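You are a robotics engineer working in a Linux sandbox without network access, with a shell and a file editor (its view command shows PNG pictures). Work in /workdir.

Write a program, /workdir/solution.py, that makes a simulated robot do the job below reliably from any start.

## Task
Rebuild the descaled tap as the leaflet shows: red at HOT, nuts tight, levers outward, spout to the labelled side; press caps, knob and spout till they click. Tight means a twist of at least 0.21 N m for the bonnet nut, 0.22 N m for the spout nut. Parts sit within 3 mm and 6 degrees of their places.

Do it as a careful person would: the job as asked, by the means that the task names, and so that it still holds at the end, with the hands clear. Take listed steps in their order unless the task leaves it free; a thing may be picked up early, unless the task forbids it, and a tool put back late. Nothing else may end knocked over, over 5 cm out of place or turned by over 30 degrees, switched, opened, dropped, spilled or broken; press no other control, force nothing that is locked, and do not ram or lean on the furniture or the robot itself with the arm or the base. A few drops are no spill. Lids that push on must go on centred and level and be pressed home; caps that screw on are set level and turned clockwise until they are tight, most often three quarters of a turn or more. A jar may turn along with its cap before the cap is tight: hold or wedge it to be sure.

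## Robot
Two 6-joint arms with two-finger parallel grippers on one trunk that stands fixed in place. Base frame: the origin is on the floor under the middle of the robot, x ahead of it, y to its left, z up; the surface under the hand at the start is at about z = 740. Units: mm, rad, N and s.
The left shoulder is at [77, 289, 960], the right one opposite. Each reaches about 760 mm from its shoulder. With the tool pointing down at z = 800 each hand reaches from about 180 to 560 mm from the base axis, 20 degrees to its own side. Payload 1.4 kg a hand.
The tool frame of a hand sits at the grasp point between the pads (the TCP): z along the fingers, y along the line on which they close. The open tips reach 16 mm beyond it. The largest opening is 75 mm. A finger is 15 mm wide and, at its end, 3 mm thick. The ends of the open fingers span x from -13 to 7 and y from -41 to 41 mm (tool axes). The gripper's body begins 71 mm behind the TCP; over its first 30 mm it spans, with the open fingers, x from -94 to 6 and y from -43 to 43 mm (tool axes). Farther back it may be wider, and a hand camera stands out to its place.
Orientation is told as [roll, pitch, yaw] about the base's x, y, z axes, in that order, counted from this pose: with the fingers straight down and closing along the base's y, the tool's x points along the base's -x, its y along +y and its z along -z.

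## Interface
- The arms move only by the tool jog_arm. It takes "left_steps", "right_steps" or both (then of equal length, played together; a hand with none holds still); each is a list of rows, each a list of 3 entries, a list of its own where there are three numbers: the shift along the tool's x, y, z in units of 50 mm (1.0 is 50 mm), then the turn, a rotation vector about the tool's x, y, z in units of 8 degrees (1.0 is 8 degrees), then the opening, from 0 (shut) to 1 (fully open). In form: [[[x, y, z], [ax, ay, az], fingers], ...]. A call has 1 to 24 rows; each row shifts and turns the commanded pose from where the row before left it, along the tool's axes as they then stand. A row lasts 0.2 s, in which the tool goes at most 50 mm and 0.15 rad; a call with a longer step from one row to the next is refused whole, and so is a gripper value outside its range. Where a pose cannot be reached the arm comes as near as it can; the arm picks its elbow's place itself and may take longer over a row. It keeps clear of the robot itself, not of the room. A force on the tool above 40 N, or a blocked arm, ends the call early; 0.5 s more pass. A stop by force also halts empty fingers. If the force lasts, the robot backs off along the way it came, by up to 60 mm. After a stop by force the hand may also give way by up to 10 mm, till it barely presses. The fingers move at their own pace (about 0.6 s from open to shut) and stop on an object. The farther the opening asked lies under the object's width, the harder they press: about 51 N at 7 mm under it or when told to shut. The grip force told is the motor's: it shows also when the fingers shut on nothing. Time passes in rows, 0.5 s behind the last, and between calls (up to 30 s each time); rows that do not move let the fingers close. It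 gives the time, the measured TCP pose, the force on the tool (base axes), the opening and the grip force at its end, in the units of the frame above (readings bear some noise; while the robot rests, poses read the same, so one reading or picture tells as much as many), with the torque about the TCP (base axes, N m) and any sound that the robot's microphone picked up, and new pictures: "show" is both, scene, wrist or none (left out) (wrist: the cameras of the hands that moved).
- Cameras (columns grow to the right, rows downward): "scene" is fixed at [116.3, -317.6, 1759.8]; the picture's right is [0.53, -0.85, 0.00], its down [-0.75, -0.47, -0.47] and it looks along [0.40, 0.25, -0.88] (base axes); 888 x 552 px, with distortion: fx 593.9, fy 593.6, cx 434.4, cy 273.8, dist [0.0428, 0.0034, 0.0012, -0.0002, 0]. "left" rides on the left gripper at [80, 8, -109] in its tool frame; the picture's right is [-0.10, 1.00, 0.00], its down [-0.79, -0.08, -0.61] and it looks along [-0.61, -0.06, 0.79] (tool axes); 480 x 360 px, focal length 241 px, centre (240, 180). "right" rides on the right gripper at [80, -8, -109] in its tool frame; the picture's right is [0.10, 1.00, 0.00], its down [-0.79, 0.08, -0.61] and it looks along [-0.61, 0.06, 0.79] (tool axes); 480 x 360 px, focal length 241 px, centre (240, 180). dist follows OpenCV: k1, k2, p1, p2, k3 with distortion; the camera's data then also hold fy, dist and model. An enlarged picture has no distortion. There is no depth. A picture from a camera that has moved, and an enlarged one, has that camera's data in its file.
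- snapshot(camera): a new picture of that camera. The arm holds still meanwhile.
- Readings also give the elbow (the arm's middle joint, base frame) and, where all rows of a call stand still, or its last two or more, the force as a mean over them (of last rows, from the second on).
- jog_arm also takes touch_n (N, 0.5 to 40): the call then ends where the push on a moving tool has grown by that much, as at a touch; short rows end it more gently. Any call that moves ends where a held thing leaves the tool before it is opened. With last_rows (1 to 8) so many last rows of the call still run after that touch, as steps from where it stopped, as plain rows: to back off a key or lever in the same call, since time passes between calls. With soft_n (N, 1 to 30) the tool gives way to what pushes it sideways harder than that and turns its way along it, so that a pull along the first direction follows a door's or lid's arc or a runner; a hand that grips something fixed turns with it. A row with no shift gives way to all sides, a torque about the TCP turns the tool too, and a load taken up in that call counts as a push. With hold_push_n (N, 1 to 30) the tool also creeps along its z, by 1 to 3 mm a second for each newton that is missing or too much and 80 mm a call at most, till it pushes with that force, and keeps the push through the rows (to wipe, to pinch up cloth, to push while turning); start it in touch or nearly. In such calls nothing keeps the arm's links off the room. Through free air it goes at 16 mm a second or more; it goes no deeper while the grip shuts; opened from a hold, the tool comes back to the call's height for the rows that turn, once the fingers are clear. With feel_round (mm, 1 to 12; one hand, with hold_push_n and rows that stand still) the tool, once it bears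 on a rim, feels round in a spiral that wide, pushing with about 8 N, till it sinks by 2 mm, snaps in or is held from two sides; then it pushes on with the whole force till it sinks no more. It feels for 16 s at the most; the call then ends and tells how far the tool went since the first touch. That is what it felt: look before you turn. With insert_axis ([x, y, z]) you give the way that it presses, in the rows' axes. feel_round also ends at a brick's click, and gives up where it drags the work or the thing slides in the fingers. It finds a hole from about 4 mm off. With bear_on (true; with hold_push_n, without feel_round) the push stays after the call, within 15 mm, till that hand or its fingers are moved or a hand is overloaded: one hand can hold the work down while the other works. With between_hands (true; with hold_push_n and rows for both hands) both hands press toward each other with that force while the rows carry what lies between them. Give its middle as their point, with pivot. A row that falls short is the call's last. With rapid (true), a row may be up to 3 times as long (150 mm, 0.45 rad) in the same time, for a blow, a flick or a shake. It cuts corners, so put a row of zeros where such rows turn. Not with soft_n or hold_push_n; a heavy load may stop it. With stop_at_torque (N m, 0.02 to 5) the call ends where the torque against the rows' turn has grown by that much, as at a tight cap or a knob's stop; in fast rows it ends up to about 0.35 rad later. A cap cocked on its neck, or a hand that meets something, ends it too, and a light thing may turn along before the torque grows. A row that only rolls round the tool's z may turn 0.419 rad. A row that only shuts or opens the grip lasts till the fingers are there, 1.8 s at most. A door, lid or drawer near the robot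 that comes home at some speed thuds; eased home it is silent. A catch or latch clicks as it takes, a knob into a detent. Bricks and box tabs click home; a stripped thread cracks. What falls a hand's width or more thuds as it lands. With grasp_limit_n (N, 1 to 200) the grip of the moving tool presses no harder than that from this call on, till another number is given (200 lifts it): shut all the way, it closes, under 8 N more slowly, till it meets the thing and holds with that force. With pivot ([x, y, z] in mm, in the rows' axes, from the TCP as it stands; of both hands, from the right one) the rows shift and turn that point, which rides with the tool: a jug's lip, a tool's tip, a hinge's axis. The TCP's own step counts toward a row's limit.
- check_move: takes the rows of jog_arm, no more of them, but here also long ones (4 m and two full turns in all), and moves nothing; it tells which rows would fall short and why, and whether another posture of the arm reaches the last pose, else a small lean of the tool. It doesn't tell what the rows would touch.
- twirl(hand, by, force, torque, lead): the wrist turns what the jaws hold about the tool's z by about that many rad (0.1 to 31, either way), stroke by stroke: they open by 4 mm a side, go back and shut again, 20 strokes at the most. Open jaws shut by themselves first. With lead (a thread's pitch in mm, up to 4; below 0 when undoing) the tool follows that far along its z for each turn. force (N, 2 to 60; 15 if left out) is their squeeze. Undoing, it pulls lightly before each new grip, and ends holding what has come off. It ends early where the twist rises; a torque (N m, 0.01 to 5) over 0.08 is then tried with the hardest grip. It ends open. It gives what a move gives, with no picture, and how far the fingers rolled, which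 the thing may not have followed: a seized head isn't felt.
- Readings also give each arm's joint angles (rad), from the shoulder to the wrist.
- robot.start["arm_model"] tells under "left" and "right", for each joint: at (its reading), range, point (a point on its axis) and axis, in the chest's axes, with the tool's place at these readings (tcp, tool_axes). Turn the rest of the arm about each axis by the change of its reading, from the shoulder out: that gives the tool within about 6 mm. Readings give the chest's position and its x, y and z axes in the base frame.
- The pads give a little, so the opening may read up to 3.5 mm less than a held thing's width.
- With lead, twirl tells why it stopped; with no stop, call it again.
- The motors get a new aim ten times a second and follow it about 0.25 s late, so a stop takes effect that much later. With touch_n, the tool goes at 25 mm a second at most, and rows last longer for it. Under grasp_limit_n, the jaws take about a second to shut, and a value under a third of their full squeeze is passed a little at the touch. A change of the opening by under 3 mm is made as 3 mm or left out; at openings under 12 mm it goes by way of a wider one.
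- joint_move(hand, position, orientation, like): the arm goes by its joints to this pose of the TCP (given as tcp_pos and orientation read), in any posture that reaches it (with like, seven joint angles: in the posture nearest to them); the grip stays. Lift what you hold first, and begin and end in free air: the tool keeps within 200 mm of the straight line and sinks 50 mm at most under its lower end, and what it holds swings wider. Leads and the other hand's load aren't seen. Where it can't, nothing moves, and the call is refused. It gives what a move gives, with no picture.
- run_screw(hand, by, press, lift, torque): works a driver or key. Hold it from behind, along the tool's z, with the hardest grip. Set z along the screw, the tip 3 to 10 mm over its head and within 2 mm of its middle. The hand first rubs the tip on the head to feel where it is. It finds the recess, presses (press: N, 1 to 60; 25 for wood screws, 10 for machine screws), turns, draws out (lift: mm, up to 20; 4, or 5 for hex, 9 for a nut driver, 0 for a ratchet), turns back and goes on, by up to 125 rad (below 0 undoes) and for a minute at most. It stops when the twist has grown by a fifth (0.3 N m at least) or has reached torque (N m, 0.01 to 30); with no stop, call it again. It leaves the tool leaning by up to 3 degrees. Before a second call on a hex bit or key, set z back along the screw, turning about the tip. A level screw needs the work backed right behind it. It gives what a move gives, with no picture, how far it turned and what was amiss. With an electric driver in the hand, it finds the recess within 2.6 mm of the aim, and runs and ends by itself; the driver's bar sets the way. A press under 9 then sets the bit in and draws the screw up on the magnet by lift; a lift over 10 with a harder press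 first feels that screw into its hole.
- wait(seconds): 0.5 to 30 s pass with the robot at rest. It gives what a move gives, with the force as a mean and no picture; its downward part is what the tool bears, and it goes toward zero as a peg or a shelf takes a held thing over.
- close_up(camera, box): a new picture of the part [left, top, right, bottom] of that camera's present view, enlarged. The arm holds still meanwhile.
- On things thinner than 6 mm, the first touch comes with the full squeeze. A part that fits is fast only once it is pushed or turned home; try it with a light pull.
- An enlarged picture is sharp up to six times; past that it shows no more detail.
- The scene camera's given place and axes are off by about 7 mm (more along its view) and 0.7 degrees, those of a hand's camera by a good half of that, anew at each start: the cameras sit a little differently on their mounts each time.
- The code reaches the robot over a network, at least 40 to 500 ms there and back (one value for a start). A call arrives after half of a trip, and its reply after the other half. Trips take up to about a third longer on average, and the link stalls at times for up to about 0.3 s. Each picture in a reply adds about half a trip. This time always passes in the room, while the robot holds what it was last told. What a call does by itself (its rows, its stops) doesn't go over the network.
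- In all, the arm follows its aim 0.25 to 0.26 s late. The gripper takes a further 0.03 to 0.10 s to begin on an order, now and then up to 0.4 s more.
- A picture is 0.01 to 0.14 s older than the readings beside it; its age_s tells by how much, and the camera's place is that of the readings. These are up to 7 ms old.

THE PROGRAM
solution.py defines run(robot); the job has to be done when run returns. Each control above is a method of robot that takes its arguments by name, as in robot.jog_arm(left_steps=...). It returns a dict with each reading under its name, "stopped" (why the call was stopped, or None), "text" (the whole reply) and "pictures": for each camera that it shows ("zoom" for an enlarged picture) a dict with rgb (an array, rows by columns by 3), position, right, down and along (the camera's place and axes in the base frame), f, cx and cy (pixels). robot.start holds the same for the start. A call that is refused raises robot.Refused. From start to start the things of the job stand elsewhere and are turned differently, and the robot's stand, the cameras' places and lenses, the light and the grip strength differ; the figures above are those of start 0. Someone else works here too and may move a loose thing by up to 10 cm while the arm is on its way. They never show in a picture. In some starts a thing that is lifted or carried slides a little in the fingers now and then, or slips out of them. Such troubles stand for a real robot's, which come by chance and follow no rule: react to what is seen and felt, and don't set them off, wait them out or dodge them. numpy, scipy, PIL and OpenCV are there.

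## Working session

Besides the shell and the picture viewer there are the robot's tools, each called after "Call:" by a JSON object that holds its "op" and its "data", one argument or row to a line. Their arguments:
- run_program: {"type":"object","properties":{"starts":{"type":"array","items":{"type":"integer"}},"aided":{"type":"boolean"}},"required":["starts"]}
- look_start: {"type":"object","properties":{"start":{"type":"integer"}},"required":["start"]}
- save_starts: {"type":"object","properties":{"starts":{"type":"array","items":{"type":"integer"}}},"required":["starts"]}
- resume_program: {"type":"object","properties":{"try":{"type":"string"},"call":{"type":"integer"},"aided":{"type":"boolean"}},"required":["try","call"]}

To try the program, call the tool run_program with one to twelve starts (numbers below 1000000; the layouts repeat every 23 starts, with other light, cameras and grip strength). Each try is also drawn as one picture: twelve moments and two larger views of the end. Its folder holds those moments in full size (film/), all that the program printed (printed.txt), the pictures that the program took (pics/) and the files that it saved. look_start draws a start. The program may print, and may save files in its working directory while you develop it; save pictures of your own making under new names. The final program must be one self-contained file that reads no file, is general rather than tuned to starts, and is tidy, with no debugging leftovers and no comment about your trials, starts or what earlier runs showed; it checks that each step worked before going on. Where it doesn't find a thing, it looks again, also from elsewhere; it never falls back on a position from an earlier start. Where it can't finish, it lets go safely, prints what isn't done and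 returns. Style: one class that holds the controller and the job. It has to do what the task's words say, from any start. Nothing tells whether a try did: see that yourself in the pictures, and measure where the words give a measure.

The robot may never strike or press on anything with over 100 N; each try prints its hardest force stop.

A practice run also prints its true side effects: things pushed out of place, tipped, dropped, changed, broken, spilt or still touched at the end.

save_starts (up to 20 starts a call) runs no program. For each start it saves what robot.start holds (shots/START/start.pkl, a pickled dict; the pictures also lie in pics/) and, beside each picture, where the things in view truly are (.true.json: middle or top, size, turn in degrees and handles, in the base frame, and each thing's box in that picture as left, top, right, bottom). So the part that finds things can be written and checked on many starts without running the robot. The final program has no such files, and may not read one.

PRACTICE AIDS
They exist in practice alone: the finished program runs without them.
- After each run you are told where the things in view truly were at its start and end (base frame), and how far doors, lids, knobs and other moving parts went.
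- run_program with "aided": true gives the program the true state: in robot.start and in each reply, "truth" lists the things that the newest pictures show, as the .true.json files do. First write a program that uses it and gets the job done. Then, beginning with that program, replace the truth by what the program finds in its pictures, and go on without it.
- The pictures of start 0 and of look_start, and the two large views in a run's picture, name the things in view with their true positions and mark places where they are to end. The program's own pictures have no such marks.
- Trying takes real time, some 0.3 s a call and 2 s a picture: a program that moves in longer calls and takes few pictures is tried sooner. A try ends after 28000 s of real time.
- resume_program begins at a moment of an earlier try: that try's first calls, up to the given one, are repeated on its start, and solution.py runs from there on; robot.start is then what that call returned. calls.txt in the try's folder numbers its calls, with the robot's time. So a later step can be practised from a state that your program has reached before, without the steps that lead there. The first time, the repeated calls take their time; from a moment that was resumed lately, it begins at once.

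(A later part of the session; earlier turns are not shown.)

```bash
cd /workdir && cat src/m_motion.py src/n_see.py src/p_plan.py
```

```text
    # ------------------------------------------------------------------------------------------------------ kinematics

    def make_arm(self, name):
        start = self.robot.start
        model = start['arm_model'][name]
        chest = frame(start['chest position'], np.array(start['chest axes']).T)
        tool = Rotation.from_matrix(np.array(model['tool_axes']).T).as_matrix()
        arm = Record(name=name, side=1 if name == 'left' else -1, at=np.array(model['at'])[JOINTS],
                     limits=np.array(model['range'])[JOINTS], points=apply(chest, np.array(model['point'])[JOINTS]),
                     axes=unit(np.array(model['axis'])[JOINTS] @ chest[:3, :3].T), home=chest @ frame(model['tcp'], tool),
                     base=np.eye(4), zero=np.zeros(6), lag=LAG.copy(), kick=np.zeros((2, 6)),
                     opening=75.0, sightings=[], fit=np.zeros(18), held=None, in_step=False, post=None,
                     fingers_seen=False)
        arm.q, arm.aim = arm.at.copy(), arm.at.copy()
        self.read(arm, start)
        arm.mount = inverse(arm.reading) @ self.camera_pose(start['pictures'][name])
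        arm.given_mount = arm.mount.copy()
        return arm

    @staticmethod
    def forward(arm, q):
        """The tool's pose and Jacobian at the joint angles q."""
        rotation, shift, points, axes = np.eye(3), np.zeros(3), [], []
        for point, axis, angle in zip(arm.points, arm.axes, q - arm.at):
            points.append(rotation @ point + shift)
            axes.append(rotation @ axis)
            rotation = rotation @ turn(axis * angle)
            shift = points[-1] - rotation @ point
        pose, axes = frame(shift, rotation) @ arm.home, np.array(axes)
        return pose, np.vstack([np.cross(axes, pose[:3, 3] - points).T, axes.T])

    def solve(self, arm, pose, q=None):
        """The joint readings at which the tool truly stands at pose, or None if that is out of reach."""
        goal, weight = inverse(arm.base) @ pose, np.array([1, 1, 1, 200, 200, 200])
        if q is None:
            q = np.array([bearing(goal[:3, 3] - arm.points[0]), 0.8, 1.2, 0.9, 1.57, 0.0])
        q = q + arm.zero
        low, high = arm.limits[:, 0] + 0.06, arm.limits[:, 1] - 0.06
        low[2] = STRAIGHTEST_ELBOW
        for _ in range(25):
            now, jacobian = self.forward(arm, q)
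            error = difference(now, goal) * weight
            if norm(error) < 0.02:
                return q - arm.zero
            step = np.linalg.lstsq(jacobian * weight[:, None], error, rcond=None)[0]
            q = np.clip(q + step / max(1, 2.5 * np.abs(step).max()), low, high)
        return None

    def tool(self, arm, q=None):
        """Where the tool truly is, now or at the joint readings q."""
        return arm.base @ self.forward(arm, arm.zero + (arm.q if q is None else q))[0]

    def jacobian(self, arm, point, q=None):
        """How a point that rides with the tool moves, and how the tool turns, with each joint."""
        pose, jacobian = self.forward(arm, arm.zero + (arm.q if q is None else q))
        jacobian = np.kron(np.eye(2), arm.base[:3, :3]) @ jacobian
        jacobian[:3] += np.cross(jacobian[3:].T, point - (arm.base @ pose)[:3, 3]).T
        return jacobian

    # ---------------------------------------------------------------------------------------------------------- motion

    def read(self, arm, reply):
        rotation = Rotation.from_euler('xyz', reply[arm.name + '_orientation']).as_matrix() @ FINGERS_DOWN
        arm.reading = frame(reply[arm.name + '_tcp_pos'], rotation)
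        arm.width, arm.grip = reply[arm.name + '_width'], reply[arm.name + '_grasp_force']
        arm.force, arm.torque = (np.array(reply[arm.name + key]) for key in ('_contact_force', '_wrist_torque'))
        q = np.array(reply[arm.name + '_joint angles'])[JOINTS]
        pose, jacobian = self.forward(arm, q)
        weight = np.array([3, 3, 3, 1000, 1000, 1000])
        arm.q = q + np.linalg.lstsq(np.vstack([jacobian * weight[:, None], 1400 * np.eye(6)]),
                                    np.r_[difference(pose, arm.reading) * weight, np.zeros(6)], rcond=None)[0]

    def call(self, control, **arguments):
        reply = getattr(self.robot, control)(**arguments)
        if 'left_tcp_pos' in reply:
            for arm in self.arms:
                self.read(arm, reply)
        self.clicked |= bool(re.search('heard:.*(snap|click)', reply.get('text', '')))
        return reply

    def synchronise(self, arm):
        """Gives the arm an absolute command, so that the aim of its motors is known again."""
        pose = self.forward(arm, arm.q)[0]
        orientation = Rotation.from_matrix(pose[:3, :3] @ FINGERS_DOWN).as_euler('xyz')
        arm.aim = arm.q.copy()
        self.call('joint_move', hand=arm.name, position=pose[:3, 3].tolist(), orientation=orientation.tolist())
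        arm.in_step = True

    def send(self, arm, aims, **options):
        """Plays joint aims as rows.  Returns why the robot stopped, or None."""
        if not arm.in_step:
            self.synchronise(arm)
        rows, row_aims, aim, pose = [], [], arm.aim, self.forward(arm, arm.aim)[0]
        for goal in aims:
            step = difference(pose, self.forward(arm, goal)[0])
            pieces = int(max(norm(step[:3]) / 48, norm(step[3:]) / 0.14)) + 1
            for piece in range(1, pieces + 1):
                row_aims.append(aim + (goal - aim) * piece / pieces)
                after = self.forward(arm, row_aims[-1])[0]
                step = difference(np.eye(4), inverse(pose) @ after)
                rows.append([(step[:3] / 50).tolist(), (step[3:] / (8 * DEG)).tolist(), arm.opening / 75])
                pose = after
            aim = goal
        calls = -(-len(rows) // 24)
        for batch in np.array_split(np.arange(len(rows)), calls):
            reply = self.call('jog_arm', **{arm.name + '_steps': [rows[i] for i in batch]}, **options)
            arm.aim = row_aims[batch[-1]]
            if reply['stopped'] or 'out of reach' in reply['text']:
                arm.aim, arm.in_step = arm.q.copy(), False
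                return reply['stopped'] or 'it fell short'
        return None

    @staticmethod
    def led(arm, q, travel):
        """The aim that brings the joints to q against their friction when they move the way of travel."""
        middle, half = arm.lag.mean(0), (arm.lag[0] - arm.lag[1]) / 2
        return q + middle + half * np.clip(travel / 0.001, -1, 1)

    def follow(self, arm, path, **options):
        """Moves along a path of joint readings, slowing down toward its end so as not to overshoot.  Learns from the end
        how far each joint trails its aim."""
        lengths = np.abs(np.diff([arm.q, *path], axis=0)).max(1)
        pieces = (lengths / (0.018 + 0.45 * (lengths.sum() - lengths.cumsum()))).astype(int) + 1
        path = np.vstack([np.linspace(a, b, count + 1)[1:] for a, b, count in zip([arm.q, *path], path, pieces)])
        travel = np.diff(np.vstack([arm.q, path]), axis=0)
        aims = [self.led(arm, q, way) for q, way in zip(path, travel)]
        before = arm.q
        stopped = self.send(arm, aims + aims[-1:], **options)
        OUT.setdefault('ends', []).append((self.robot.n, arm.name, arm.held and arm.held.name, arm.q, path[-1], travel[-1], arm.aim, difference(self.tool(arm, path[-1]), self.tool(arm))))  # DEV
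        if not stopped:
            for j in np.flatnonzero((np.abs(travel[-1]) > 0.001) & ((arm.q - before) * np.sign(travel[-1]) > 0.03)):
                way = int(travel[-1, j] < 0)
                arm.lag[way, j] += 0.5 * np.clip(arm.aim[j] - arm.q[j] - arm.lag[way, j], -0.015, 0.015)
        return stopped

    def line(self, arm, start, end, stride, q):
        """Joint readings along a straight line between two poses of the tool."""
        step = difference(start, end)
        count = int(max(norm(step[:3]), 250 * norm(step[3:])) / stride) + 1
        path = []
        for i in range(1, count + 1):
            found = self.solve(arm, motion(step * i / count, start[:3, 3]) @ start, path[-1] if path else q)
            if found is not None:
                path.append(found)
            elif i == count:
                raise Setback('a pose is out of reach')
        return path

    def lines(self, arm, poses, stride):
        path = [arm.q]
        for start, end in zip([self.tool(arm), *poses], poses):
            path += self.line(arm, start, end, stride, path[-1])
        return path[1:]

    def move(self, arm, pose, stride=20, **options):
        return self.follow(arm, self.lines(arm, [pose], stride), **options)

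    def loaded(self, arm, q, force, point):
        """The aim at which the tool, held up at q, pushes straight down at a point with that force."""
        bend = self.jacobian(arm, point, q)[:3].T @ (-force * UP) / STIFFNESS
        return self.led(arm, q, bend) + bend

    def ease(self, arm):
        """Takes the load off an arm, a little at a time, without moving it."""
        aim = self.led(arm, arm.q, np.zeros(6))
        self.send(arm, np.linspace(arm.aim, aim, int(np.abs(aim - arm.aim).max() / 0.04) + 2)[1:])

    def set_fingers(self, arm, opening, **options):
        arm.opening = opening
        self.send(arm, [arm.aim] * 3, **options)

    def pulse(self, arm, step):
        """Moves the joints by a few mrad each with one short kick, as they would stick and jump under a steady aim."""
        step = step / max(1.0, (np.abs(step) / LONGEST_PULSE).max())
        sign, size, way = np.sign(step), np.abs(step), ((step < 0).astype(int), np.arange(6))
        before, rest = arm.q, arm.q + arm.lag.mean(0)
        kick = sign * (KICK + arm.kick[way] + size / PULSE_YIELD)
        self.expect(self.send(arm, [rest, rest, rest + kick, rest + step, rest + step]))
        gone = sign * (arm.q - before)
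        OUT.setdefault('pulses', []).append((arm.name, before, step, kick, arm.q - before))  # DEV
        change = np.where(gone < 0.0005, np.maximum(size, 0.0012), 0.5 * (size - gone)) / PULSE_YIELD
        arm.kick[way] = np.clip(arm.kick[way] + np.abs(sign) * np.clip(change, -0.008, 0.005), -0.6 * KICK, 0.6 * KICK)
        crept = (arm.q - before) * (sign == 0)
        arm.lag -= np.clip(crept, -0.004, 0.004) * (np.abs(crept) > 0.003)

    def settle(self, arm, pose, point, tolerance, tries):
        """Brings a point of the tool to within tolerance of where it is with the tool at pose."""
        scale = np.r_[tolerance, [3 * DEG] * 3]
        for _ in range(tries):
            now = self.tool(arm) @ frame(point)
            error = difference(now, pose @ frame(point)) / scale
            step = self.best_step(self.jacobian(arm, now[:3, 3]) / scale[:, None], error)
            if np.abs(error).max() < 1 or not step.any():
                return
            self.pulse(arm, step)

    @staticmethod
    def best_step(jacobian, error):
        """The joint step that is likely to leave the least error, given that every joint that moves also scatters.
        The elbow is left out: it jumps too far."""
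        best, least = np.zeros(6), np.inf
        reach = np.linalg.norm(jacobian, axis=0)
        for choice in range(1, 64):
            used = np.array([choice >> j & 1 for j in range(6)], bool)
            step = np.zeros(6)
            step[used] = np.linalg.lstsq(np.vstack([jacobian[:, used], np.diag(0.2 * reach[used])]),
                                         np.r_[error, np.zeros(used.sum())], rcond=None)[0]
            cost = norm(error - jacobian @ step) ** 2 + norm(reach * np.hypot(0.25 * step, SCATTER * used)) ** 2
            if cost < least and not used[ELBOW] and np.abs(step[used]).min() > 0.0006:
                best, least = step, cost
        return best

    def dip(self, arm, depth):
        """Lowers the tool with the shoulder alone, so that the other joints keep still, and gently, so that it stops on
        whatever it meets.  Returns how far it sank."""
        before, rest = self.tool(arm), arm.q + arm.lag.mean(0)
        goal = arm.q[SHOULDER] + depth / -self.jacobian(arm, before[:3, 3])[2, SHOULDER]
        lead, aim = 0.9 * LAG[0, SHOULDER], rest.copy()
        while lead < 1.7 * LAG[0, SHOULDER] and goal - arm.q[SHOULDER] > 0.002:
            start, aim = aim, rest.copy()
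            aim[SHOULDER] = goal + lead
            self.expect(self.send(arm, [*np.linspace(start, aim, int(norm(aim - start) / 0.008) + 2)[1:], aim]))
            print('      dip lead %.0f left %.1f' % (lead * 1000, (goal - arm.q[SHOULDER]) * 1000), arm.force)  # DEV
            lead += np.clip(goal - arm.q[SHOULDER], 0.004, 0.012)
        return before[2, 3] - self.tool(arm)[2, 3]


    def bear_down(self, arm, point, done, limit=PUSHES[-1]):
        """Pushes down at a point, harder and harder, till done() holds.  The shoulder alone moves; the other joints only
        take up their share of the load.  Returns whether it came to hold."""
        rest, bend = arm.q + arm.lag.mean(0), -self.jacobian(arm, point)[2] / STIFFNESS
        for force in PUSHES[PUSHES <= limit]:
            aim = rest + force * bend
            aim[SHOULDER] += arm.q[SHOULDER] + LAG[0, SHOULDER] - rest[SHOULDER]
            self.expect(self.send(arm, [*np.linspace(arm.aim, aim, 5)[1:], aim]))
            print('    bear', force, arm.force)  # DEV
            if done():
                return True
        return False
    # ---------------------------------------------------------------------------------------------------------- seeing

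    @staticmethod
    def make_view(picture, pose):
        rgb = picture['rgb']
        if 'dist' in picture:
            given, plain = (np.array([[picture['f'], 0, picture['cx'] - 0.5], [0, fy, picture['cy'] - 0.5], [0, 0, 1]])
                            for fy in (picture.get('fy', picture['f']), picture['f']))
            rgb = cv2.undistort(rgb, given, np.array(picture['dist'], float), None, plain)
        image = cv2.GaussianBlur(rgb.astype('f'), (0, 0), 0.8)
        image = (130 * ((image + 8) / (np.median(image) + 8)) ** 0.7).astype('f')
        noise = float(np.percentile(np.linalg.norm(cv2.Sobel(image, cv2.CV_32F, 1, 0) / 8, axis=2), 45))
        return Record(rgb=rgb, image=image, noise=noise, pose=pose, f=picture['f'], maps={}, grain=1.0,
                      centre=np.array([picture['cx'], picture['cy']]) - 0.5)

    def camera(self, arm):
        return self.scene_camera if arm is None else self.tool(arm) @ arm.mount

    def look(self, arm=None, at=None, span=0.0):
        """A picture from a hand's camera, or the scene's: all of it, or span mm round a point."""
        name = arm.name if arm else 'scene'
        if at is None:
            return self.make_view(self.call('snapshot', camera=name)['pictures'][name], self.camera(arm))
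        lens = self.robot.start['pictures'][name]
        size = np.array(lens['rgb'].shape[1::-1])
        whole = Record(pose=self.camera(arm), f=lens['f'], centre=np.array([lens['cx'], lens['cy']]))
        half = size * np.clip(span * pixels_per_mm(whole, at) / size[1], 1 / 6, 1) / 2
        middle = np.clip(project(whole, at), half, size - half)
        box = np.round(np.r_[middle - half, middle + half]).astype(int).tolist()
        view = self.make_view(self.call('close_up', camera=name, box=box)['pictures']['zoom'], whole.pose)
        view.grain = np.sqrt(view.f / lens['f'])
        return view

    def grippers(self):
        return [Record(pose=self.tool(arm), solids=fingers(arm.width)) for arm in self.arms]

    def landmarks(self):
        """The tap with all that is fast on it so far, and the things that may hide it."""
        fast = [part for part in self.parts if part.state == 'fitted' and part.name not in ('rod', 'knob', 'spout')]
        others = [body for body in self.bodies()[1:] + [arm.held for arm in self.arms if arm.held]
                  if not any(body is part for part in fast)]
        return [self.tap] + fast, others + self.grippers()

    def locate_camera(self, view, rough):
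        """Corrects a view's pose by the tap in its picture.  Returns the information gained, or None."""
        pivot, before, (fixed, others) = apply(view.pose, [0, 0, 150]), view.pose, self.landmarks()
        edges = outline(view, fixed, others)
        if len(edges) < 60:
            return None
        spread, starts, best = np.array([3, 3, 3, 0.015, 0.015, 0.015]) * (6 if rough else 2), [], (0.5, before, None)
        steps = both_ways(1, 12 * DEG if rough else 3 * DEG, 0.6 * DEG).ravel()
        turns = np.stack(np.meshgrid(steps, steps, steps[len(steps) // 4:-len(steps) // 4:3]), -1).reshape(-1, 3)
        motions = np.tile(np.eye(4), (len(turns), 1, 1))
        motions[:, :3, :3] = Rotation.from_rotvec(turns @ before[:3, :3].T).as_matrix()
        for depth in (0, -15, 15, -30, 30) if rough else (0,):
            motions[:, :3, 3] = before[:3, 3] - motions[:, :3, :3] @ (before[:3, 3] + depth * before[:3, 2])
            starts.append(motions[rate(view, edges[::3], motions, 2.5).argmax()].copy())
        for moved in starts:
            view.pose = before
            view.pose = inverse(align([(view, edges)], pivot, spread, (8, 6, 4), moved)[0]) @ before
            moved, information, share = align([(view, outline(view, fixed, others))], pivot, spread, (3, 2, 1.5))
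            if share > best[0]:
                best = share, inverse(moved) @ view.pose, information
        view.pose = best[1]
        print('    tap seen %.2f' % best[0], difference(before @ frame([0, 0, 150]), view.pose @ frame([0, 0, 150]))[:3])  # DEV
        return best[2]

    @staticmethod
    def locate_fingers(arm, views):
        """Corrects the mount of a hand's camera by where its fingertips show.  Returns whether they did."""
        sights = [(Record(**{**vars(view), 'pose': arm.given_mount}), fingertips(arm.width)) for view in views]
        motions = shifts(*(both_ways(axis, 10, 1.0) for axis in np.eye(3)))
        moved = motions[sum(rate(view, edges, motions, 1.5) for view, edges in sights).argmax()]
        moved, _, share = align(sights, np.array([0, 0, 10.0]), [4, 4, 4, 0.003, 0.003, 0.003], (3, 2, 1.5), moved)
        if share > 0.55:
            arm.given_mount = inverse(moved) @ arm.given_mount
            arm.mount = arm.given_mount.copy()
        return share > 0.55

    def calibrate(self, arm, view, information):
        """Adds a sighting of the tap, and refits the arm's base, joint zeros and camera to all of them."""
        root = np.linalg.cholesky(np.linalg.inv(np.linalg.inv(information) + np.diag(np.square(MODEL_ERROR)))).T
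        arm.sightings = arm.sightings[:8] + arm.sightings[8:][-15:] + [(arm.q, view.pose, root)]
        ahead = frame([0, 0, 150])

        def adopt(x):
            arm.zero, arm.base = x[:6], motion(x[6:12], arm.points[0])
            arm.mount = motion(x[12:], np.zeros(3)) @ arm.given_mount

        def misfit(scaled):
            adopt(scaled * CALIBRATION_SPREAD)
            return np.concatenate([scaled] + [root @ difference(self.tool(arm, q) @ arm.mount @ ahead, seen @ ahead)
                                              for q, seen, root in arm.sightings])

        arm.fit = least_squares(misfit, arm.fit, loss='soft_l1', f_scale=2.0, max_nfev=8).x
        adopt(arm.fit * CALIBRATION_SPREAD)


    # -------------------------------------------------------------------------------------------------------- planning

    def bodies(self, without=None):
        """All that stands on the table."""
        fixtures = [body for body in (self.tap, self.rack) if body]
        return fixtures + [part for part in self.parts if part is not without and part.state not in ('lost', 'held')]

    def obstacles(self, without=None):
        return np.vstack([np.zeros(3)] + [skin(body) for body in self.bodies(without)])

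    def gap(self, pose, obstacles, narrow, wide):
        """How near the hand at a pose comes to the obstacles or, with its camera, to the table."""
        near = obstacles[np.abs(obstacles[:, :2] - pose[:2, 3]).max(1) < 230]
        return min(gripper_gap(apply(inverse(pose), near), narrow, wide),
                   apply(pose, CAMERA_BODY)[2] - CAMERA_RADIUS - TABLE)

    def raised(self, arm, pose, height):
        """The pose at a greater height; drawn toward the shoulder or leaning more, if the reach calls for that."""
        pose = shifted(pose, max(height - pose[2, 3], 0) * UP)
        inward = unit((arm.points[0] - pose[:3, 3]) * [1, 1, 0])
        for amount in range(30):
            for pull, lean in (8, 0), (0, 2 * DEG), (8, 2 * DEG):
                eased = motion(amount * np.r_[pull * inward, lean * np.cross(UP, inward)], pose[:3, 3]) @ pose
                if self.solve(arm, eased) is not None:
                    return eased
        raise Setback('a pose is out of reach')

    def travel(self, arm, goal):
        """Goes up, across and down to a pose, just high enough to clear everything."""
        start, obstacles = self.tool(arm), self.obstacles()
        tree = cKDTree(obstacles)
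        load = skin(Record(pose=arm.held.grip, solids=arm.held.solids))[::3] if arm.held else FINGERTIP[None]

        def clear(q):
            pose = self.tool(arm, q)
            points = apply(pose, load)
            return min(self.gap(pose, obstacles, 0, max(arm.width, arm.opening)), points[:, 2].min() - TABLE,
                       tree.query(points, distance_upper_bound=50)[0].min()) > TRAVEL_GAP

        for height in max(start[2, 3], goal[2, 3]) + np.arange(0, 330, 20):
            first, last = self.raised(arm, start, height), self.raised(arm, goal, height)
            rise = self.line(arm, start, first, 18, arm.q)
            over = self.solve(arm, last)
            across = np.linspace(rise[-1], over, int(np.abs(over - rise[-1]).max() / 0.06) + 2)
            if all(clear(q) for q in across):
                break
        self.expect(self.follow(arm, [*rise, *across, *self.line(arm, last, goal, 18, over)]))

    @staticmethod
    def expect(stopped):
        if stopped:
            raise Setback(f'the arm stopped: {stopped}')

    def park(self, arm):
        """Takes an arm out of the scene camera's view."""
        if arm.post != 'parked':
            arm.post = None
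            self.travel(arm, frame([230, arm.side * 500, TABLE + 250], leaning(0, arm.side * 0.8)))
            arm.post = 'parked'

    def stand_by(self, arm):
        """Takes an arm to where it leaves room for the other one and watches the tap from the side."""
        if arm.post != 'watching':
            arm.post = None
            self.set_fingers(arm, 75)
            self.travel(arm, shifted(frame(self.tap.pose[:3, 3], leaning(30 * DEG, -arm.side * 55 * DEG)),
                                     [-165, arm.side * 235, 215]))
            arm.post = 'watching'

    def make_room(self, arm, point):
        """Gets the other arm out of the way of one that is to work at a point."""
        other = self.other(arm)
        if (point[1] - self.tap.pose[1, 3]) * other.side > 0:
            self.park(other)
        elif other.post != 'parked':
            self.stand_by(other)
        arm.post = None

    @staticmethod
    def grip_pose(part, pose, tilt, yaw):
        """The tool's pose when it holds a part that stands at pose."""
        short = 6 * max(0.0, 1 - tilt / (45 * DEG)) * np.array([np.cos(yaw), np.sin(yaw), 0])
        return frame(apply(pose, part.kind.hold) - short, leaning(tilt, yaw)) @ frame(-FINGERTIP)

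    def grips(self, part, pose, seated=False, strains=None):
        """The ways to hold a part at a pose, by the name of the grip: for each the cost, the arm and the tool's pose.
        A part can be carried from one pose to another with a grip of the same name."""
        point, obstacles = apply(pose, part.kind.hold), self.obstacles(part)
        aside = np.linalg.norm(obstacles[:, :2] - point[:2], axis=1)
        obstacles = obstacles[(aside > 27) | ((aside > 14) & (obstacles[:, 2] > point[2]))]
        screwed = seated and 'nut' in part.name
        bow = skin(Record(pose=pose, solids=part.solids[1:])) if part.name == 'spout' else np.zeros((1, 3))
        lifts = (0, 25, part.kind.gates[0] - part.kind.seat + 25 if seated else 50)
        found, strains = {}, {} if strains is None else strains
        for arm in [self.right] if screwed else self.arms:
            heading = bearing(point - arm.points[0])
            if norm((point - arm.points[0])[:2]) > 720:
                continue
            if part.kind.period and not screwed:
                yaws = bearing(pose[:3, 0]) + part.kind.headings
            else:
                yaws = heading + np.arange(-75, 76, 15) * DEG
            for tilt in part.kind.tilts:
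                for index, yaw in enumerate(yaws):
                    swing = wrap(yaw - heading - screwed * STROKE / 2)
                    grip, place = self.grip_pose(part, pose, tilt, yaw), (arm.name, tilt, round(swing, 3))
                    if place not in strains:
                        poses = [shifted(grip, lift * UP) for lift in lifts] + [spin(-STROKE, point) @ grip] * screwed
                        strains[place] = np.inf if abs(swing) > 2 else self.strain(arm, poses, obstacles, part.kind, bow)
                    cost = strains[place] + swing ** 2 + (tilt / (30 * DEG) - 0.5) ** 2
                    name = arm.name, tilt, index if part.kind.keyed else 0
                    if cost < found.get(name, (np.inf,))[0]:
                        found[name] = cost, arm, grip
        return found

    def strain(self, arm, poses, obstacles, kind, carried=np.zeros((1, 3))):
        """How awkward it is for an arm to work at these poses.  Carried obstacles count at the first one only."""
        q, elbow, room = None, np.inf, np.inf
        for pose in poses:
            q = self.solve(arm, pose, q)
            if q is None:
                return np.inf
            elbow, room = min(elbow, q[2]), min(room, (np.minimum(q - arm.limits[:, 0], arm.limits[:, 1] - q)).min())
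        gap = min(self.gap(poses[0], carried, kind.width, kind.opening),
                  *(self.gap(pose, obstacles, kind.width, kind.opening) for pose in poses))
        if gap < 1 or elbow < STRAIGHTEST_ELBOW + 0.08 or room < 0.15:
            return np.inf
        return (max(0.0, 12 - gap) / 4) ** 2 + (max(0.0, 0.95 - elbow) / 0.25) ** 2 + (max(0.0, 0.4 - room) / 0.2) ** 2

    @staticmethod
    def best_carry(taking, leaving):
        """The cheapest grip that suits two poses: its cost, the arm, and the tool's pose at each."""
        carries = [(taking[name][0] + leaving[name][0], *taking[name][1:], leaving[name][2])
                   for name in taking if name in leaving]
        return min(carries, key=lambda carry: carry[0], default=(np.inf,))

    def free_spots(self, part):
        """Places in front of the tap where a part can be put down, the roomiest first."""
        obstacles = self.obstacles(part)
        tree = cKDTree(obstacles[obstacles[:, 2] < TABLE + 200, :2])
        spots = np.array([[x, y, 0] for x in range(-150, -99, 15) for y in range(-90, 181, 15)]) + self.tap.pose[:3, 3]
        room = np.minimum(tree.query(spots[:, :2])[0], 75) - 0.05 * np.abs(spots[:, 1])
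        chosen = []
        for spot in spots[np.argsort(-room)]:
            if len(chosen) < 3 and all(norm(spot - other) > 40 for other in chosen):
                chosen.append(spot)
        return chosen, tree

    def plan(self, part):
        """How to take a part to its seat or, if one grip cannot do that, to a stop on the table.
        Returns the arm, the tool's pose at both ends, and the part's pose at the stop or None."""
        taking, seating = self.grips(part, part.pose), self.grips(part, part.seat, True)
        cost, *best = self.best_carry(taking, seating)
        best.append(None)
        if cost > RELAY_COST and part.name not in RACKED:
            spots, tree = self.free_spots(part)
            for spot in spots:
                strains = {}
                for yaw in np.arange(0, part.kind.period or 0.1, 15 * DEG):
                    stop = frame(spot, turn(yaw * UP))
                    if tree.query(skin(Record(pose=stop, solids=part.solids))[:, :2])[0].min() > 15:
                        resting = self.grips(part, stop, strains=strains)
                        first, second = self.best_carry(taking, resting), self.best_carry(resting, seating)
                        if first[0] + second[0] + RELAY_COST < cost:
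                            cost, best = first[0] + second[0] + RELAY_COST, [*first[1:], stop]
        if cost == np.inf:
            raise Setback('no grip reaches it')
        return best
```

```bash
cd /workdir && cat src/p_survey.py src/q_screw.py src/r_job.py
```

```text
    # --------------------------------------------------------------------------------------------------------- finding

    def overlook(self, arm, point, back=100, swing=0.0, tilt=12 * DEG):
        """Takes a hand high over the table, to where its camera looks down on a point."""
        offset = (point - arm.points[0]) * [1, 1, 0]
        yaw = bearing(offset) + swing
        position = point - min(back, norm(offset) - 250) * np.array([np.cos(yaw), np.sin(yaw), 0])
        arm.post, arm.opening = None, 75
        self.travel(arm, self.raised(arm, frame([*position[:2], TABLE + OVERHEAD + 60 * (tilt - 12 * DEG)], leaning(tilt, yaw)), 0))

    def find_fixture(self, arm, solids, turns):
        """Looks for a large thing all over the work area, then checks it close up.  Returns it as a body, or None."""
        view, others, leads = self.look(arm), self.grippers() + self.bodies()[:1], []
        level, grid = [9, 9, 0.01, 1e-4, 1e-4, 0.05], shifts(both_ways(AHEAD, 130, 4), both_ways(LEFT, 80, 4))
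        for y in range(-300, 301, 150):
            body = Record(pose=frame([520, y, TABLE]), solids=solids)
            body.pose = search([view], body, grid, turns, 2, others)[1]
            share = refine([view], body, np.zeros(3), level, others)
            whole = len(outline(view, [body], others)) / len(outline(view, [body], margin=-9999))
            if not self.tap or norm(body.pose[:2, 3] - self.tap.pose[:2, 3]) > 170:
                leads.append((share * min(1.0, whole / 0.6), body))
        for _, body in sorted(leads, key=lambda lead: -lead[0])[:2]:
            view = self.look(arm, body.pose[:3, 3] + 30 * UP, 280)
            refine([view], body, np.zeros(3), level, others)
            share = refine([view], Record(**vars(body)), np.zeros(3), [9, 9, 9, 0.02, 0.02, 0.02], others)
            print('    fixture', np.array([f[0] for f in leads]), body.pose[:3, 3], round(bearing(body.pose[:3, 0]) / DEG, 1), '%.2f' % share)  # DEV
            if share > 0.58:
                return body
        return None

    def find_tap(self):
        for arm in self.arms:
            self.park(arm)
        for arm in None, self.right, self.left:
            if arm:
                self.overlook(arm, np.array([520.0, 0, TABLE]), 200)
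            self.tap = self.find_fixture(arm, tap_solids(), both_ways(UP, 25 * DEG, 3 * DEG))
            if arm:
                self.park(arm)
            if self.tap:
                return
        raise Setback('the tap cannot be found')

    def sight_tap(self, arm):
        """Calibrates an arm by one more picture of the tap.  Returns the view, or None."""
        view = self.look(arm)
        if not arm.fingers_seen:
            arm.fingers_seen = self.locate_fingers(arm, [view])
            view.pose = self.camera(arm)
        information = self.locate_camera(view, len(arm.sightings) < 2)
        if information is None:
            return None
        self.calibrate(arm, view, information)
        return view

    def calibrate_from_above(self, arm):
        """Also reads which side is HOT, from the colours of the labels."""
        self.park(self.other(arm))
        for back, swing in (190, 0), (130, 25), (230, -20), (150, -10), (210, 15):
            if len(arm.sightings) < 3:
                self.overlook(arm, self.tap.pose[:3, 3], back, swing * DEG)
                view = self.sight_tap(arm)
                for side in (1, -1) if view else ():
                    label = segment([-58, side * 58, 11.5], [-58, side * 94, 11.5])[:, :3]
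                    self.hot_side += side * warmth(view, apply(self.tap.pose, np.vstack([label, label + 10 * UP])))
        if len(arm.sightings) < 2 or not arm.fingers_seen:
            raise Setback(f'the {arm.name} hand cannot make out the tap')

    def calibrate_close_by(self, arm):
        self.stand_by(self.other(arm))
        centre, obstacles = self.tap.pose[:3, 3], self.obstacles()
        for tilt, swing, back, height in (10, 20, 90, 130), (20, -20, 70, 120), (30, 0, 50, 110), (15, 15, 130, 100):
            yaw = bearing(centre - arm.points[0]) + swing * DEG
            back = max(back, norm((centre - arm.points[0])[:2]) - 450 - 2 * tilt)
            pose = frame(centre + [-back * np.cos(yaw), -back * np.sin(yaw), height], leaning(tilt * DEG, yaw))
            if self.solve(arm, pose) is not None and self.gap(pose, obstacles, 0, 75) > TRAVEL_GAP:
                arm.post = None
                self.travel(arm, pose)
                self.sight_tap(arm)

    def scan(self, view, name, places, grid=level_grid(22.5, 1.5)):
        """Where a kind of part may stand in a view, near any of the places.  Returns (quality, colour, pose) for each."""
        kind, solids, others = KINDS[name], SHAPES[name], self.grippers() + self.bodies()[:2]
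        racked, found = name in RACKED, []
        leads = [search([view], Record(pose=frame(place), solids=solids[:1]), grid, UNTURNED, 2, others[3:] * racked)
                 for place in places if in_picture(view, project(view, place + 38 * racked * UP), -10)]
        for score, pose in sorted(leads, key=lambda lead: -lead[0])[:4]:
            if score < 0.18:
                break
            body = Record(pose=pose, solids=solids)
            if kind.period:
                body.pose = search([view], body, level_grid(3, 1.5), both_ways(UP, kind.period / 2, 6 * DEG), 2, others)[1]
            lean = 0.02 if name in ('rod', 'spout') else 0.003
            share = refine([view], body, np.zeros(3), [5, 5, 2, lean, lean, 0.1 if kind.period else 1e-4], others)
            edges = outline(view, [body], others)
            if len(edges) < max(20, 0.75 * len(outline(view, [body], others[3:] * racked, -9999))):
                continue
            quality = share + rate(view, edges, np.eye(4)[None], 1)[0]
            if name == 'cartridge':
                red = warmth(view, apply(body.pose, np.outer(np.arange(24, 33), UP))) > 0.3
                found.append((quality, 'red' if red else 'blue', body.pose))
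                continue
            seen = tint(view, body, others)
            for colour in ('red', 'blue') if name == 'cap' else (None,):
                found.append((quality - max(0.0, norm(seen - TINTS.get((name, colour), seen)) - 0.35), colour, body.pose))
        return found

    def adopt(self, candidates):
        """Gives the lost parts the best of the (quality, colour, pose, name) that stand on a free place."""
        for quality, colour, pose, name in sorted(candidates, key=lambda candidate: -candidate[0]):
            lost = [part for part in self.parts if (part.name, part.colour, part.state) == (name, colour, 'lost')]
            if quality < 1.2 or not lost:
                continue
            taken = np.vstack([skin(body) for body in self.bodies() if not (name in RACKED and body is self.rack)])
            taken = taken[taken[:, 2] < TABLE + 55]
            if np.linalg.norm(taken[:, :2] - pose[:2, 3], axis=1).min() > max(SHAPES[name][0].high[0] / 1.16 - 2, 8):
                lost[0].pose, lost[0].state = pose, 'loose'
                print('    found', name, colour or '', pose[:3, 3].round(1), round(bearing(pose[:3, 0]) / DEG), '%.2f' % quality)  # DEV

    def lost_names(self, racked):
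        return sorted({part.name for part in self.parts if part.state == 'lost' and (part.name in RACKED) == racked})

    def nearer_arm(self, point):
        """The arm that is to look at a point, with the other one out of its way."""
        arm = self.left if point[1] > -40 else self.right
        self.park(self.other(arm))
        return arm

    def survey_rack(self, swing):
        for y in 200, -200:
            if not self.rack:
                point = np.array([550.0, y, TABLE])
                arm = self.nearer_arm(point)
                self.overlook(arm, point, 190, swing, 36 * DEG)
                self.rack = self.find_fixture(arm, rack_solids(), both_ways(UP, 90 * DEG, 4 * DEG))
        if not self.rack:
            return
        arm = self.nearer_arm(self.rack.pose[:3, 3])
        self.overlook(arm, self.rack.pose[:3, 3], 200, swing, 40 * DEG)
        views = [self.look(arm, apply(self.rack.pose, point), span)
                 for point, span in (((0, 0, 80), 330), ((0, 55, 50), 170), ((0, -55, 50), 170))]
        self.match(views, self.rack, level_grid(9, 1.5), UNTURNED, [4, 4, 1.5, 0.002, 0.002, 0.02], self.grippers())
        grid = shifts(both_ways(self.rack.pose[:3, 0], 4.5, 1.5), both_ways(self.rack.pose[:3, 1], 15, 1.5))
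        self.adopt([(*entry, name) for view in views for name in self.lost_names(True) for entry in
                    self.scan(view, name, apply(self.rack.pose, both_ways(LEFT, 90, 30) + RACKED[name] * UP), grid)])

    def survey_table(self, swing, near=None):
        """Looks over the table tile by tile for the lost parts; outward from a place, if one is given."""
        tiles = [np.array([x, y, TABLE]) for row, y in enumerate(range(310, -501, -135))
                 for x in (395, 525, 655)[::(-1) ** row]]
        if near is not None:
            tiles = [np.array([*near[:2], TABLE])] + sorted(tiles, key=lambda tile: norm(tile - near))
        candidates = []
        for tile in tiles:
            arm = self.nearer_arm(tile)
            self.overlook(arm, tile, 100, swing)
            view, places = self.look(arm, tile, 200), level_grid(90, 45)[:, :3, 3] + tile
            candidates += [(*entry, name) for name in self.lost_names(False) for entry in self.scan(view, name, places)]
            if near is not None:
                self.adopt([candidate for candidate in candidates if candidate[0] > 1.35])
                if not self.lost_names(False):
                    return
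        self.adopt(candidates)

    def find_lost(self, near=None):
        for swing in 0, 0.4, -0.4:
            if self.lost_names(True):
                self.survey_rack(swing)
            if self.lost_names(False):
                self.survey_table(swing, near)

    # -------------------------------------------------------------------------------------------------------- screwing

    def arc(self, arm, pose, axis, start, end):
        """Joint readings that take the tool clockwise round an axis, between two angles from a pose."""
        path = [arm.q]
        for angle in np.linspace(start, end, int(abs(end - start) / (4 * DEG)) + 2):
            path.append(self.solve(arm, spin(-angle, axis) @ pose, path[-1]))
            if path[-1] is None:
                raise Setback('a pose is out of reach')
        return path[1:]

    def twist(self, arm, pose, axis, start, end, **options):
        """Turns a nut between two angles, bearing lightly on it.  Returns whether the torque stopped it."""
        path = self.arc(arm, pose, axis, start, end)
        aims = [self.led(arm, q, q - before) - 2 * self.jacobian(arm, axis, q)[2] / STIFFNESS for before, q in zip(path, path[1:])]
        stopped = self.send(arm, aims + aims[-1:], **options)
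        print('    twist %.0f %.0f' % (start / DEG, end / DEG), arm.torque[2], arm.width, stopped or '')  # DEV
        if stopped and 'torque' not in stopped:
            self.expect(stopped)
        return bool(stopped)

    def screw(self, arm, grip):
        """Turns the held nut, stroke by stroke, till it is tight.  Strokes start at the heading of the planned grip."""
        part = arm.held
        axis, idle, heights = (self.tool(arm) @ part.grip)[:3, 3], [], [self.height(part)]
        angle = min(wrap(bearing(grip[:3, 1]) - bearing(self.tool(arm)[:3, 1])), STROKE - 5 * DEG)
        pose = spin(angle, axis) @ self.tool(arm)
        for stroke in range(1, 61):
            stopped = self.twist(arm, pose, axis, angle, STROKE, stop_at_torque=0.25)
            if stopped:
                angle = wrap(bearing(pose[:3, 1]) - bearing(self.tool(arm)[:3, 1]))
            else:
                angle = STROKE
                idle.append(arm.torque[2])
            friction = np.median(idle[:5]) if idle else 0.15
            while arm.torque[2] - friction < TIGHT and angle < STROKE:
                self.twist(arm, pose, axis, angle, angle + 3 * DEG)
                angle += 3 * DEG
            part.tight = arm.torque[2] - friction >= TIGHT and self.is_gripping(arm, part)
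            self.ease(arm)
            self.set_fingers(arm, part.kind.opening + 2)
            part.state, arm.held = 'loose', None
            if part.tight:
                return self.lift(arm)
            self.expect(self.follow(arm, self.arc(arm, shifted(pose, -2 * UP), axis, angle, 0)[::2] + self.arc(arm, shifted(pose, -2 * UP), axis, 0, 0)[:1]))
            if stroke % 4 == 1 and self.sight_placed(arm, part, 0):
                heights.append(self.height(part))
                pose, axis = shifted(pose, (heights[-1] - heights[-2]) * UP), axis + (heights[-1] - heights[-2]) * UP
                if len(heights) > 5 and heights[-1] > max(heights[-4] - 0.5, 1.0):
                    raise Setback('it does not take the thread')
            self.set_fingers(arm, 0, grasp_limit_n=part.kind.squeeze)
            angle = 0
        raise Setback('it does not get tight')

    # ------------------------------------------------------------------------------------------------------------ the job

    def prepare(self):
        self.find_tap()
        for arm in self.right, self.left:
            self.calibrate_from_above(arm)
        self.hot_side = 1 if self.hot_side >= 0 else -1
        self.find_lost()
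        for arm in self.left, self.right:
            self.calibrate_close_by(arm)

    def seat(self, name, post):
        side = post * self.hot_side
        place = [GUIDE if name in ('rod', 'knob') else 0, side * SIDE_POST, KINDS[name].seat]
        return self.tap.pose @ frame(place, turn((np.pi if name == 'spout' else side * np.pi / 2) * UP))

    def choose(self, name, colour, seat):
        """Of the loose parts of a kind, the one that is easiest to take to a seat."""
        parts = [part for part in self.parts if (part.name, part.colour, part.state) == (name, colour, 'loose')]
        if not parts:
            raise Setback('it cannot be found')
        seating = self.grips(parts[0], seat, True)
        part = min(parts, key=lambda part: (self.best_carry(self.grips(part, part.pose), seating)[0], part.pose[0, 3]))
        part.seat = seat
        return part

    def best_grip(self, part, pose):
        """The arm and the tool's pose that are best for working on a part on its post."""
        grips = self.grips(part, pose, True)
        if not grips:
            raise Setback('no grip reaches it')
        return min(grips.values(), key=lambda grip: grip[0])[1:]

    def fetch(self, part):
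        """Picks a part up, by way of a stop on the table if need be.  Returns the arm and the grip at the seat."""
        for _ in range(3):
            arm, taking, leaving, stop = self.plan(part)
            print('##', part.name, arm.name, 'relay' if stop is not None else '', 'tilt', round(np.arccos(-taking[2, 2]) / DEG), 'yaw', round(bearing(taking[:3, 2]) / DEG), round(bearing(leaving[:3, 2]) / DEG), 'call', self.robot.n)  # DEV
            self.grasp(arm, part, taking)
            part.on_post = False
            self.lift(arm)
            if stop is None:
                return arm, leaving
            self.put_down(arm, stop, leaving)
        raise Setback('no grip reaches it')

    def regrasp(self, part):
        """Takes hold of a part again that stands on its post.  Returns the arm and the grip."""
        arm, grip = self.best_grip(part, part.pose)
        slack = wrap(bearing(grip[:3, 1]) - bearing(part.pose[:3, 0]), STROKE) if part.name == 'bonnet nut' else 0
        self.grasp(arm, part, spin(-(slack % STROKE), part.pose[:3, 3]) @ grip)
        self.stand_by(self.other(arm))
        return arm, grip

    def mount(self, part, arm, grip):
        """Takes a part on from wherever it is to its seat."""
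        seat = part.seat
        if part.state == 'loose':
            fast = part.on_post and (self.clicked or self.height(part) < (3.5 if 'nut' in part.name else 1.8))
            arm, grip = self.regrasp(part) if fast else self.fetch(part)
        self.carry = arm, grip
        if not part.on_post:
            try:
                self.insert(arm, grip)
            finally:
                part.seat = seat
        if 'nut' in part.name:
            if self.height(part) > 12:
                self.lower(arm, 7)
            if self.sight_held(arm, 7) > 3.5:
                self.dip(arm, self.height(part) - 3)
                self.sight_held(arm, 7)
            self.screw(arm, grip)
        else:
            askew = self.clicked
            if part.name not in SOFT and not self.clicked:
                self.bring_home(arm)
            if part.kind.keyed or part.name == 'knob' and askew:
                self.true_up(arm)
            self.let_go(arm, part.pose)
        self.see_home(arm, part)
        if not self.is_true(part):
            raise Setback('it is askew')

    def recover(self, part):
        """After a setback: gets the hands clear, and finds out where the part is."""
        for arm in self.arms:
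            arm.in_step = False
            if arm.held and not self.is_gripping(arm, arm.held):
                part.pose, part.solids, part.state, arm.held = self.tool(arm) @ part.grip, SHAPES[part.name], 'lost', None
            if arm.held and part.on_post:
                self.let_go(arm, self.tool(arm) @ part.grip)
            elif arm.post is None:
                if not arm.held:
                    self.set_fingers(arm, max(arm.width, part.kind.opening))
                self.follow(arm, self.lines(arm, [self.raised(arm, self.tool(arm), self.tool(arm)[2, 3] + 30)], 6))
        if part.state == 'lost':
            part.on_post = False
            self.find_lost(part.pose[:3, 3])

    def fit(self, name, colour, post):
        """Does one step of the leaflet."""
        part, self.carry, self.clicked = None, (None, None), False
        for _ in range(ATTEMPTS):
            if not part or not (part.state == 'held' or part.on_post):
                part = self.choose(name, colour, self.seat(name, post))
            try:
                self.mount(part, *self.carry)
            except Setback as setback:
                print(f'{name}: {setback}')
                self.recover(part)
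                continue
            part.state = 'fitted'
            for fitted in self.parts:
                if fitted.state == 'fitted' and fitted.name != 'rod' and (fitted is part) != (fitted.name == 'lever'):
                    if fitted is part or name == 'cap' and norm((fitted.seat - part.seat)[:2, 3]) < 5:
                        fitted.pose = fitted.seat
            return
        raise Setback('it keeps failing')
```

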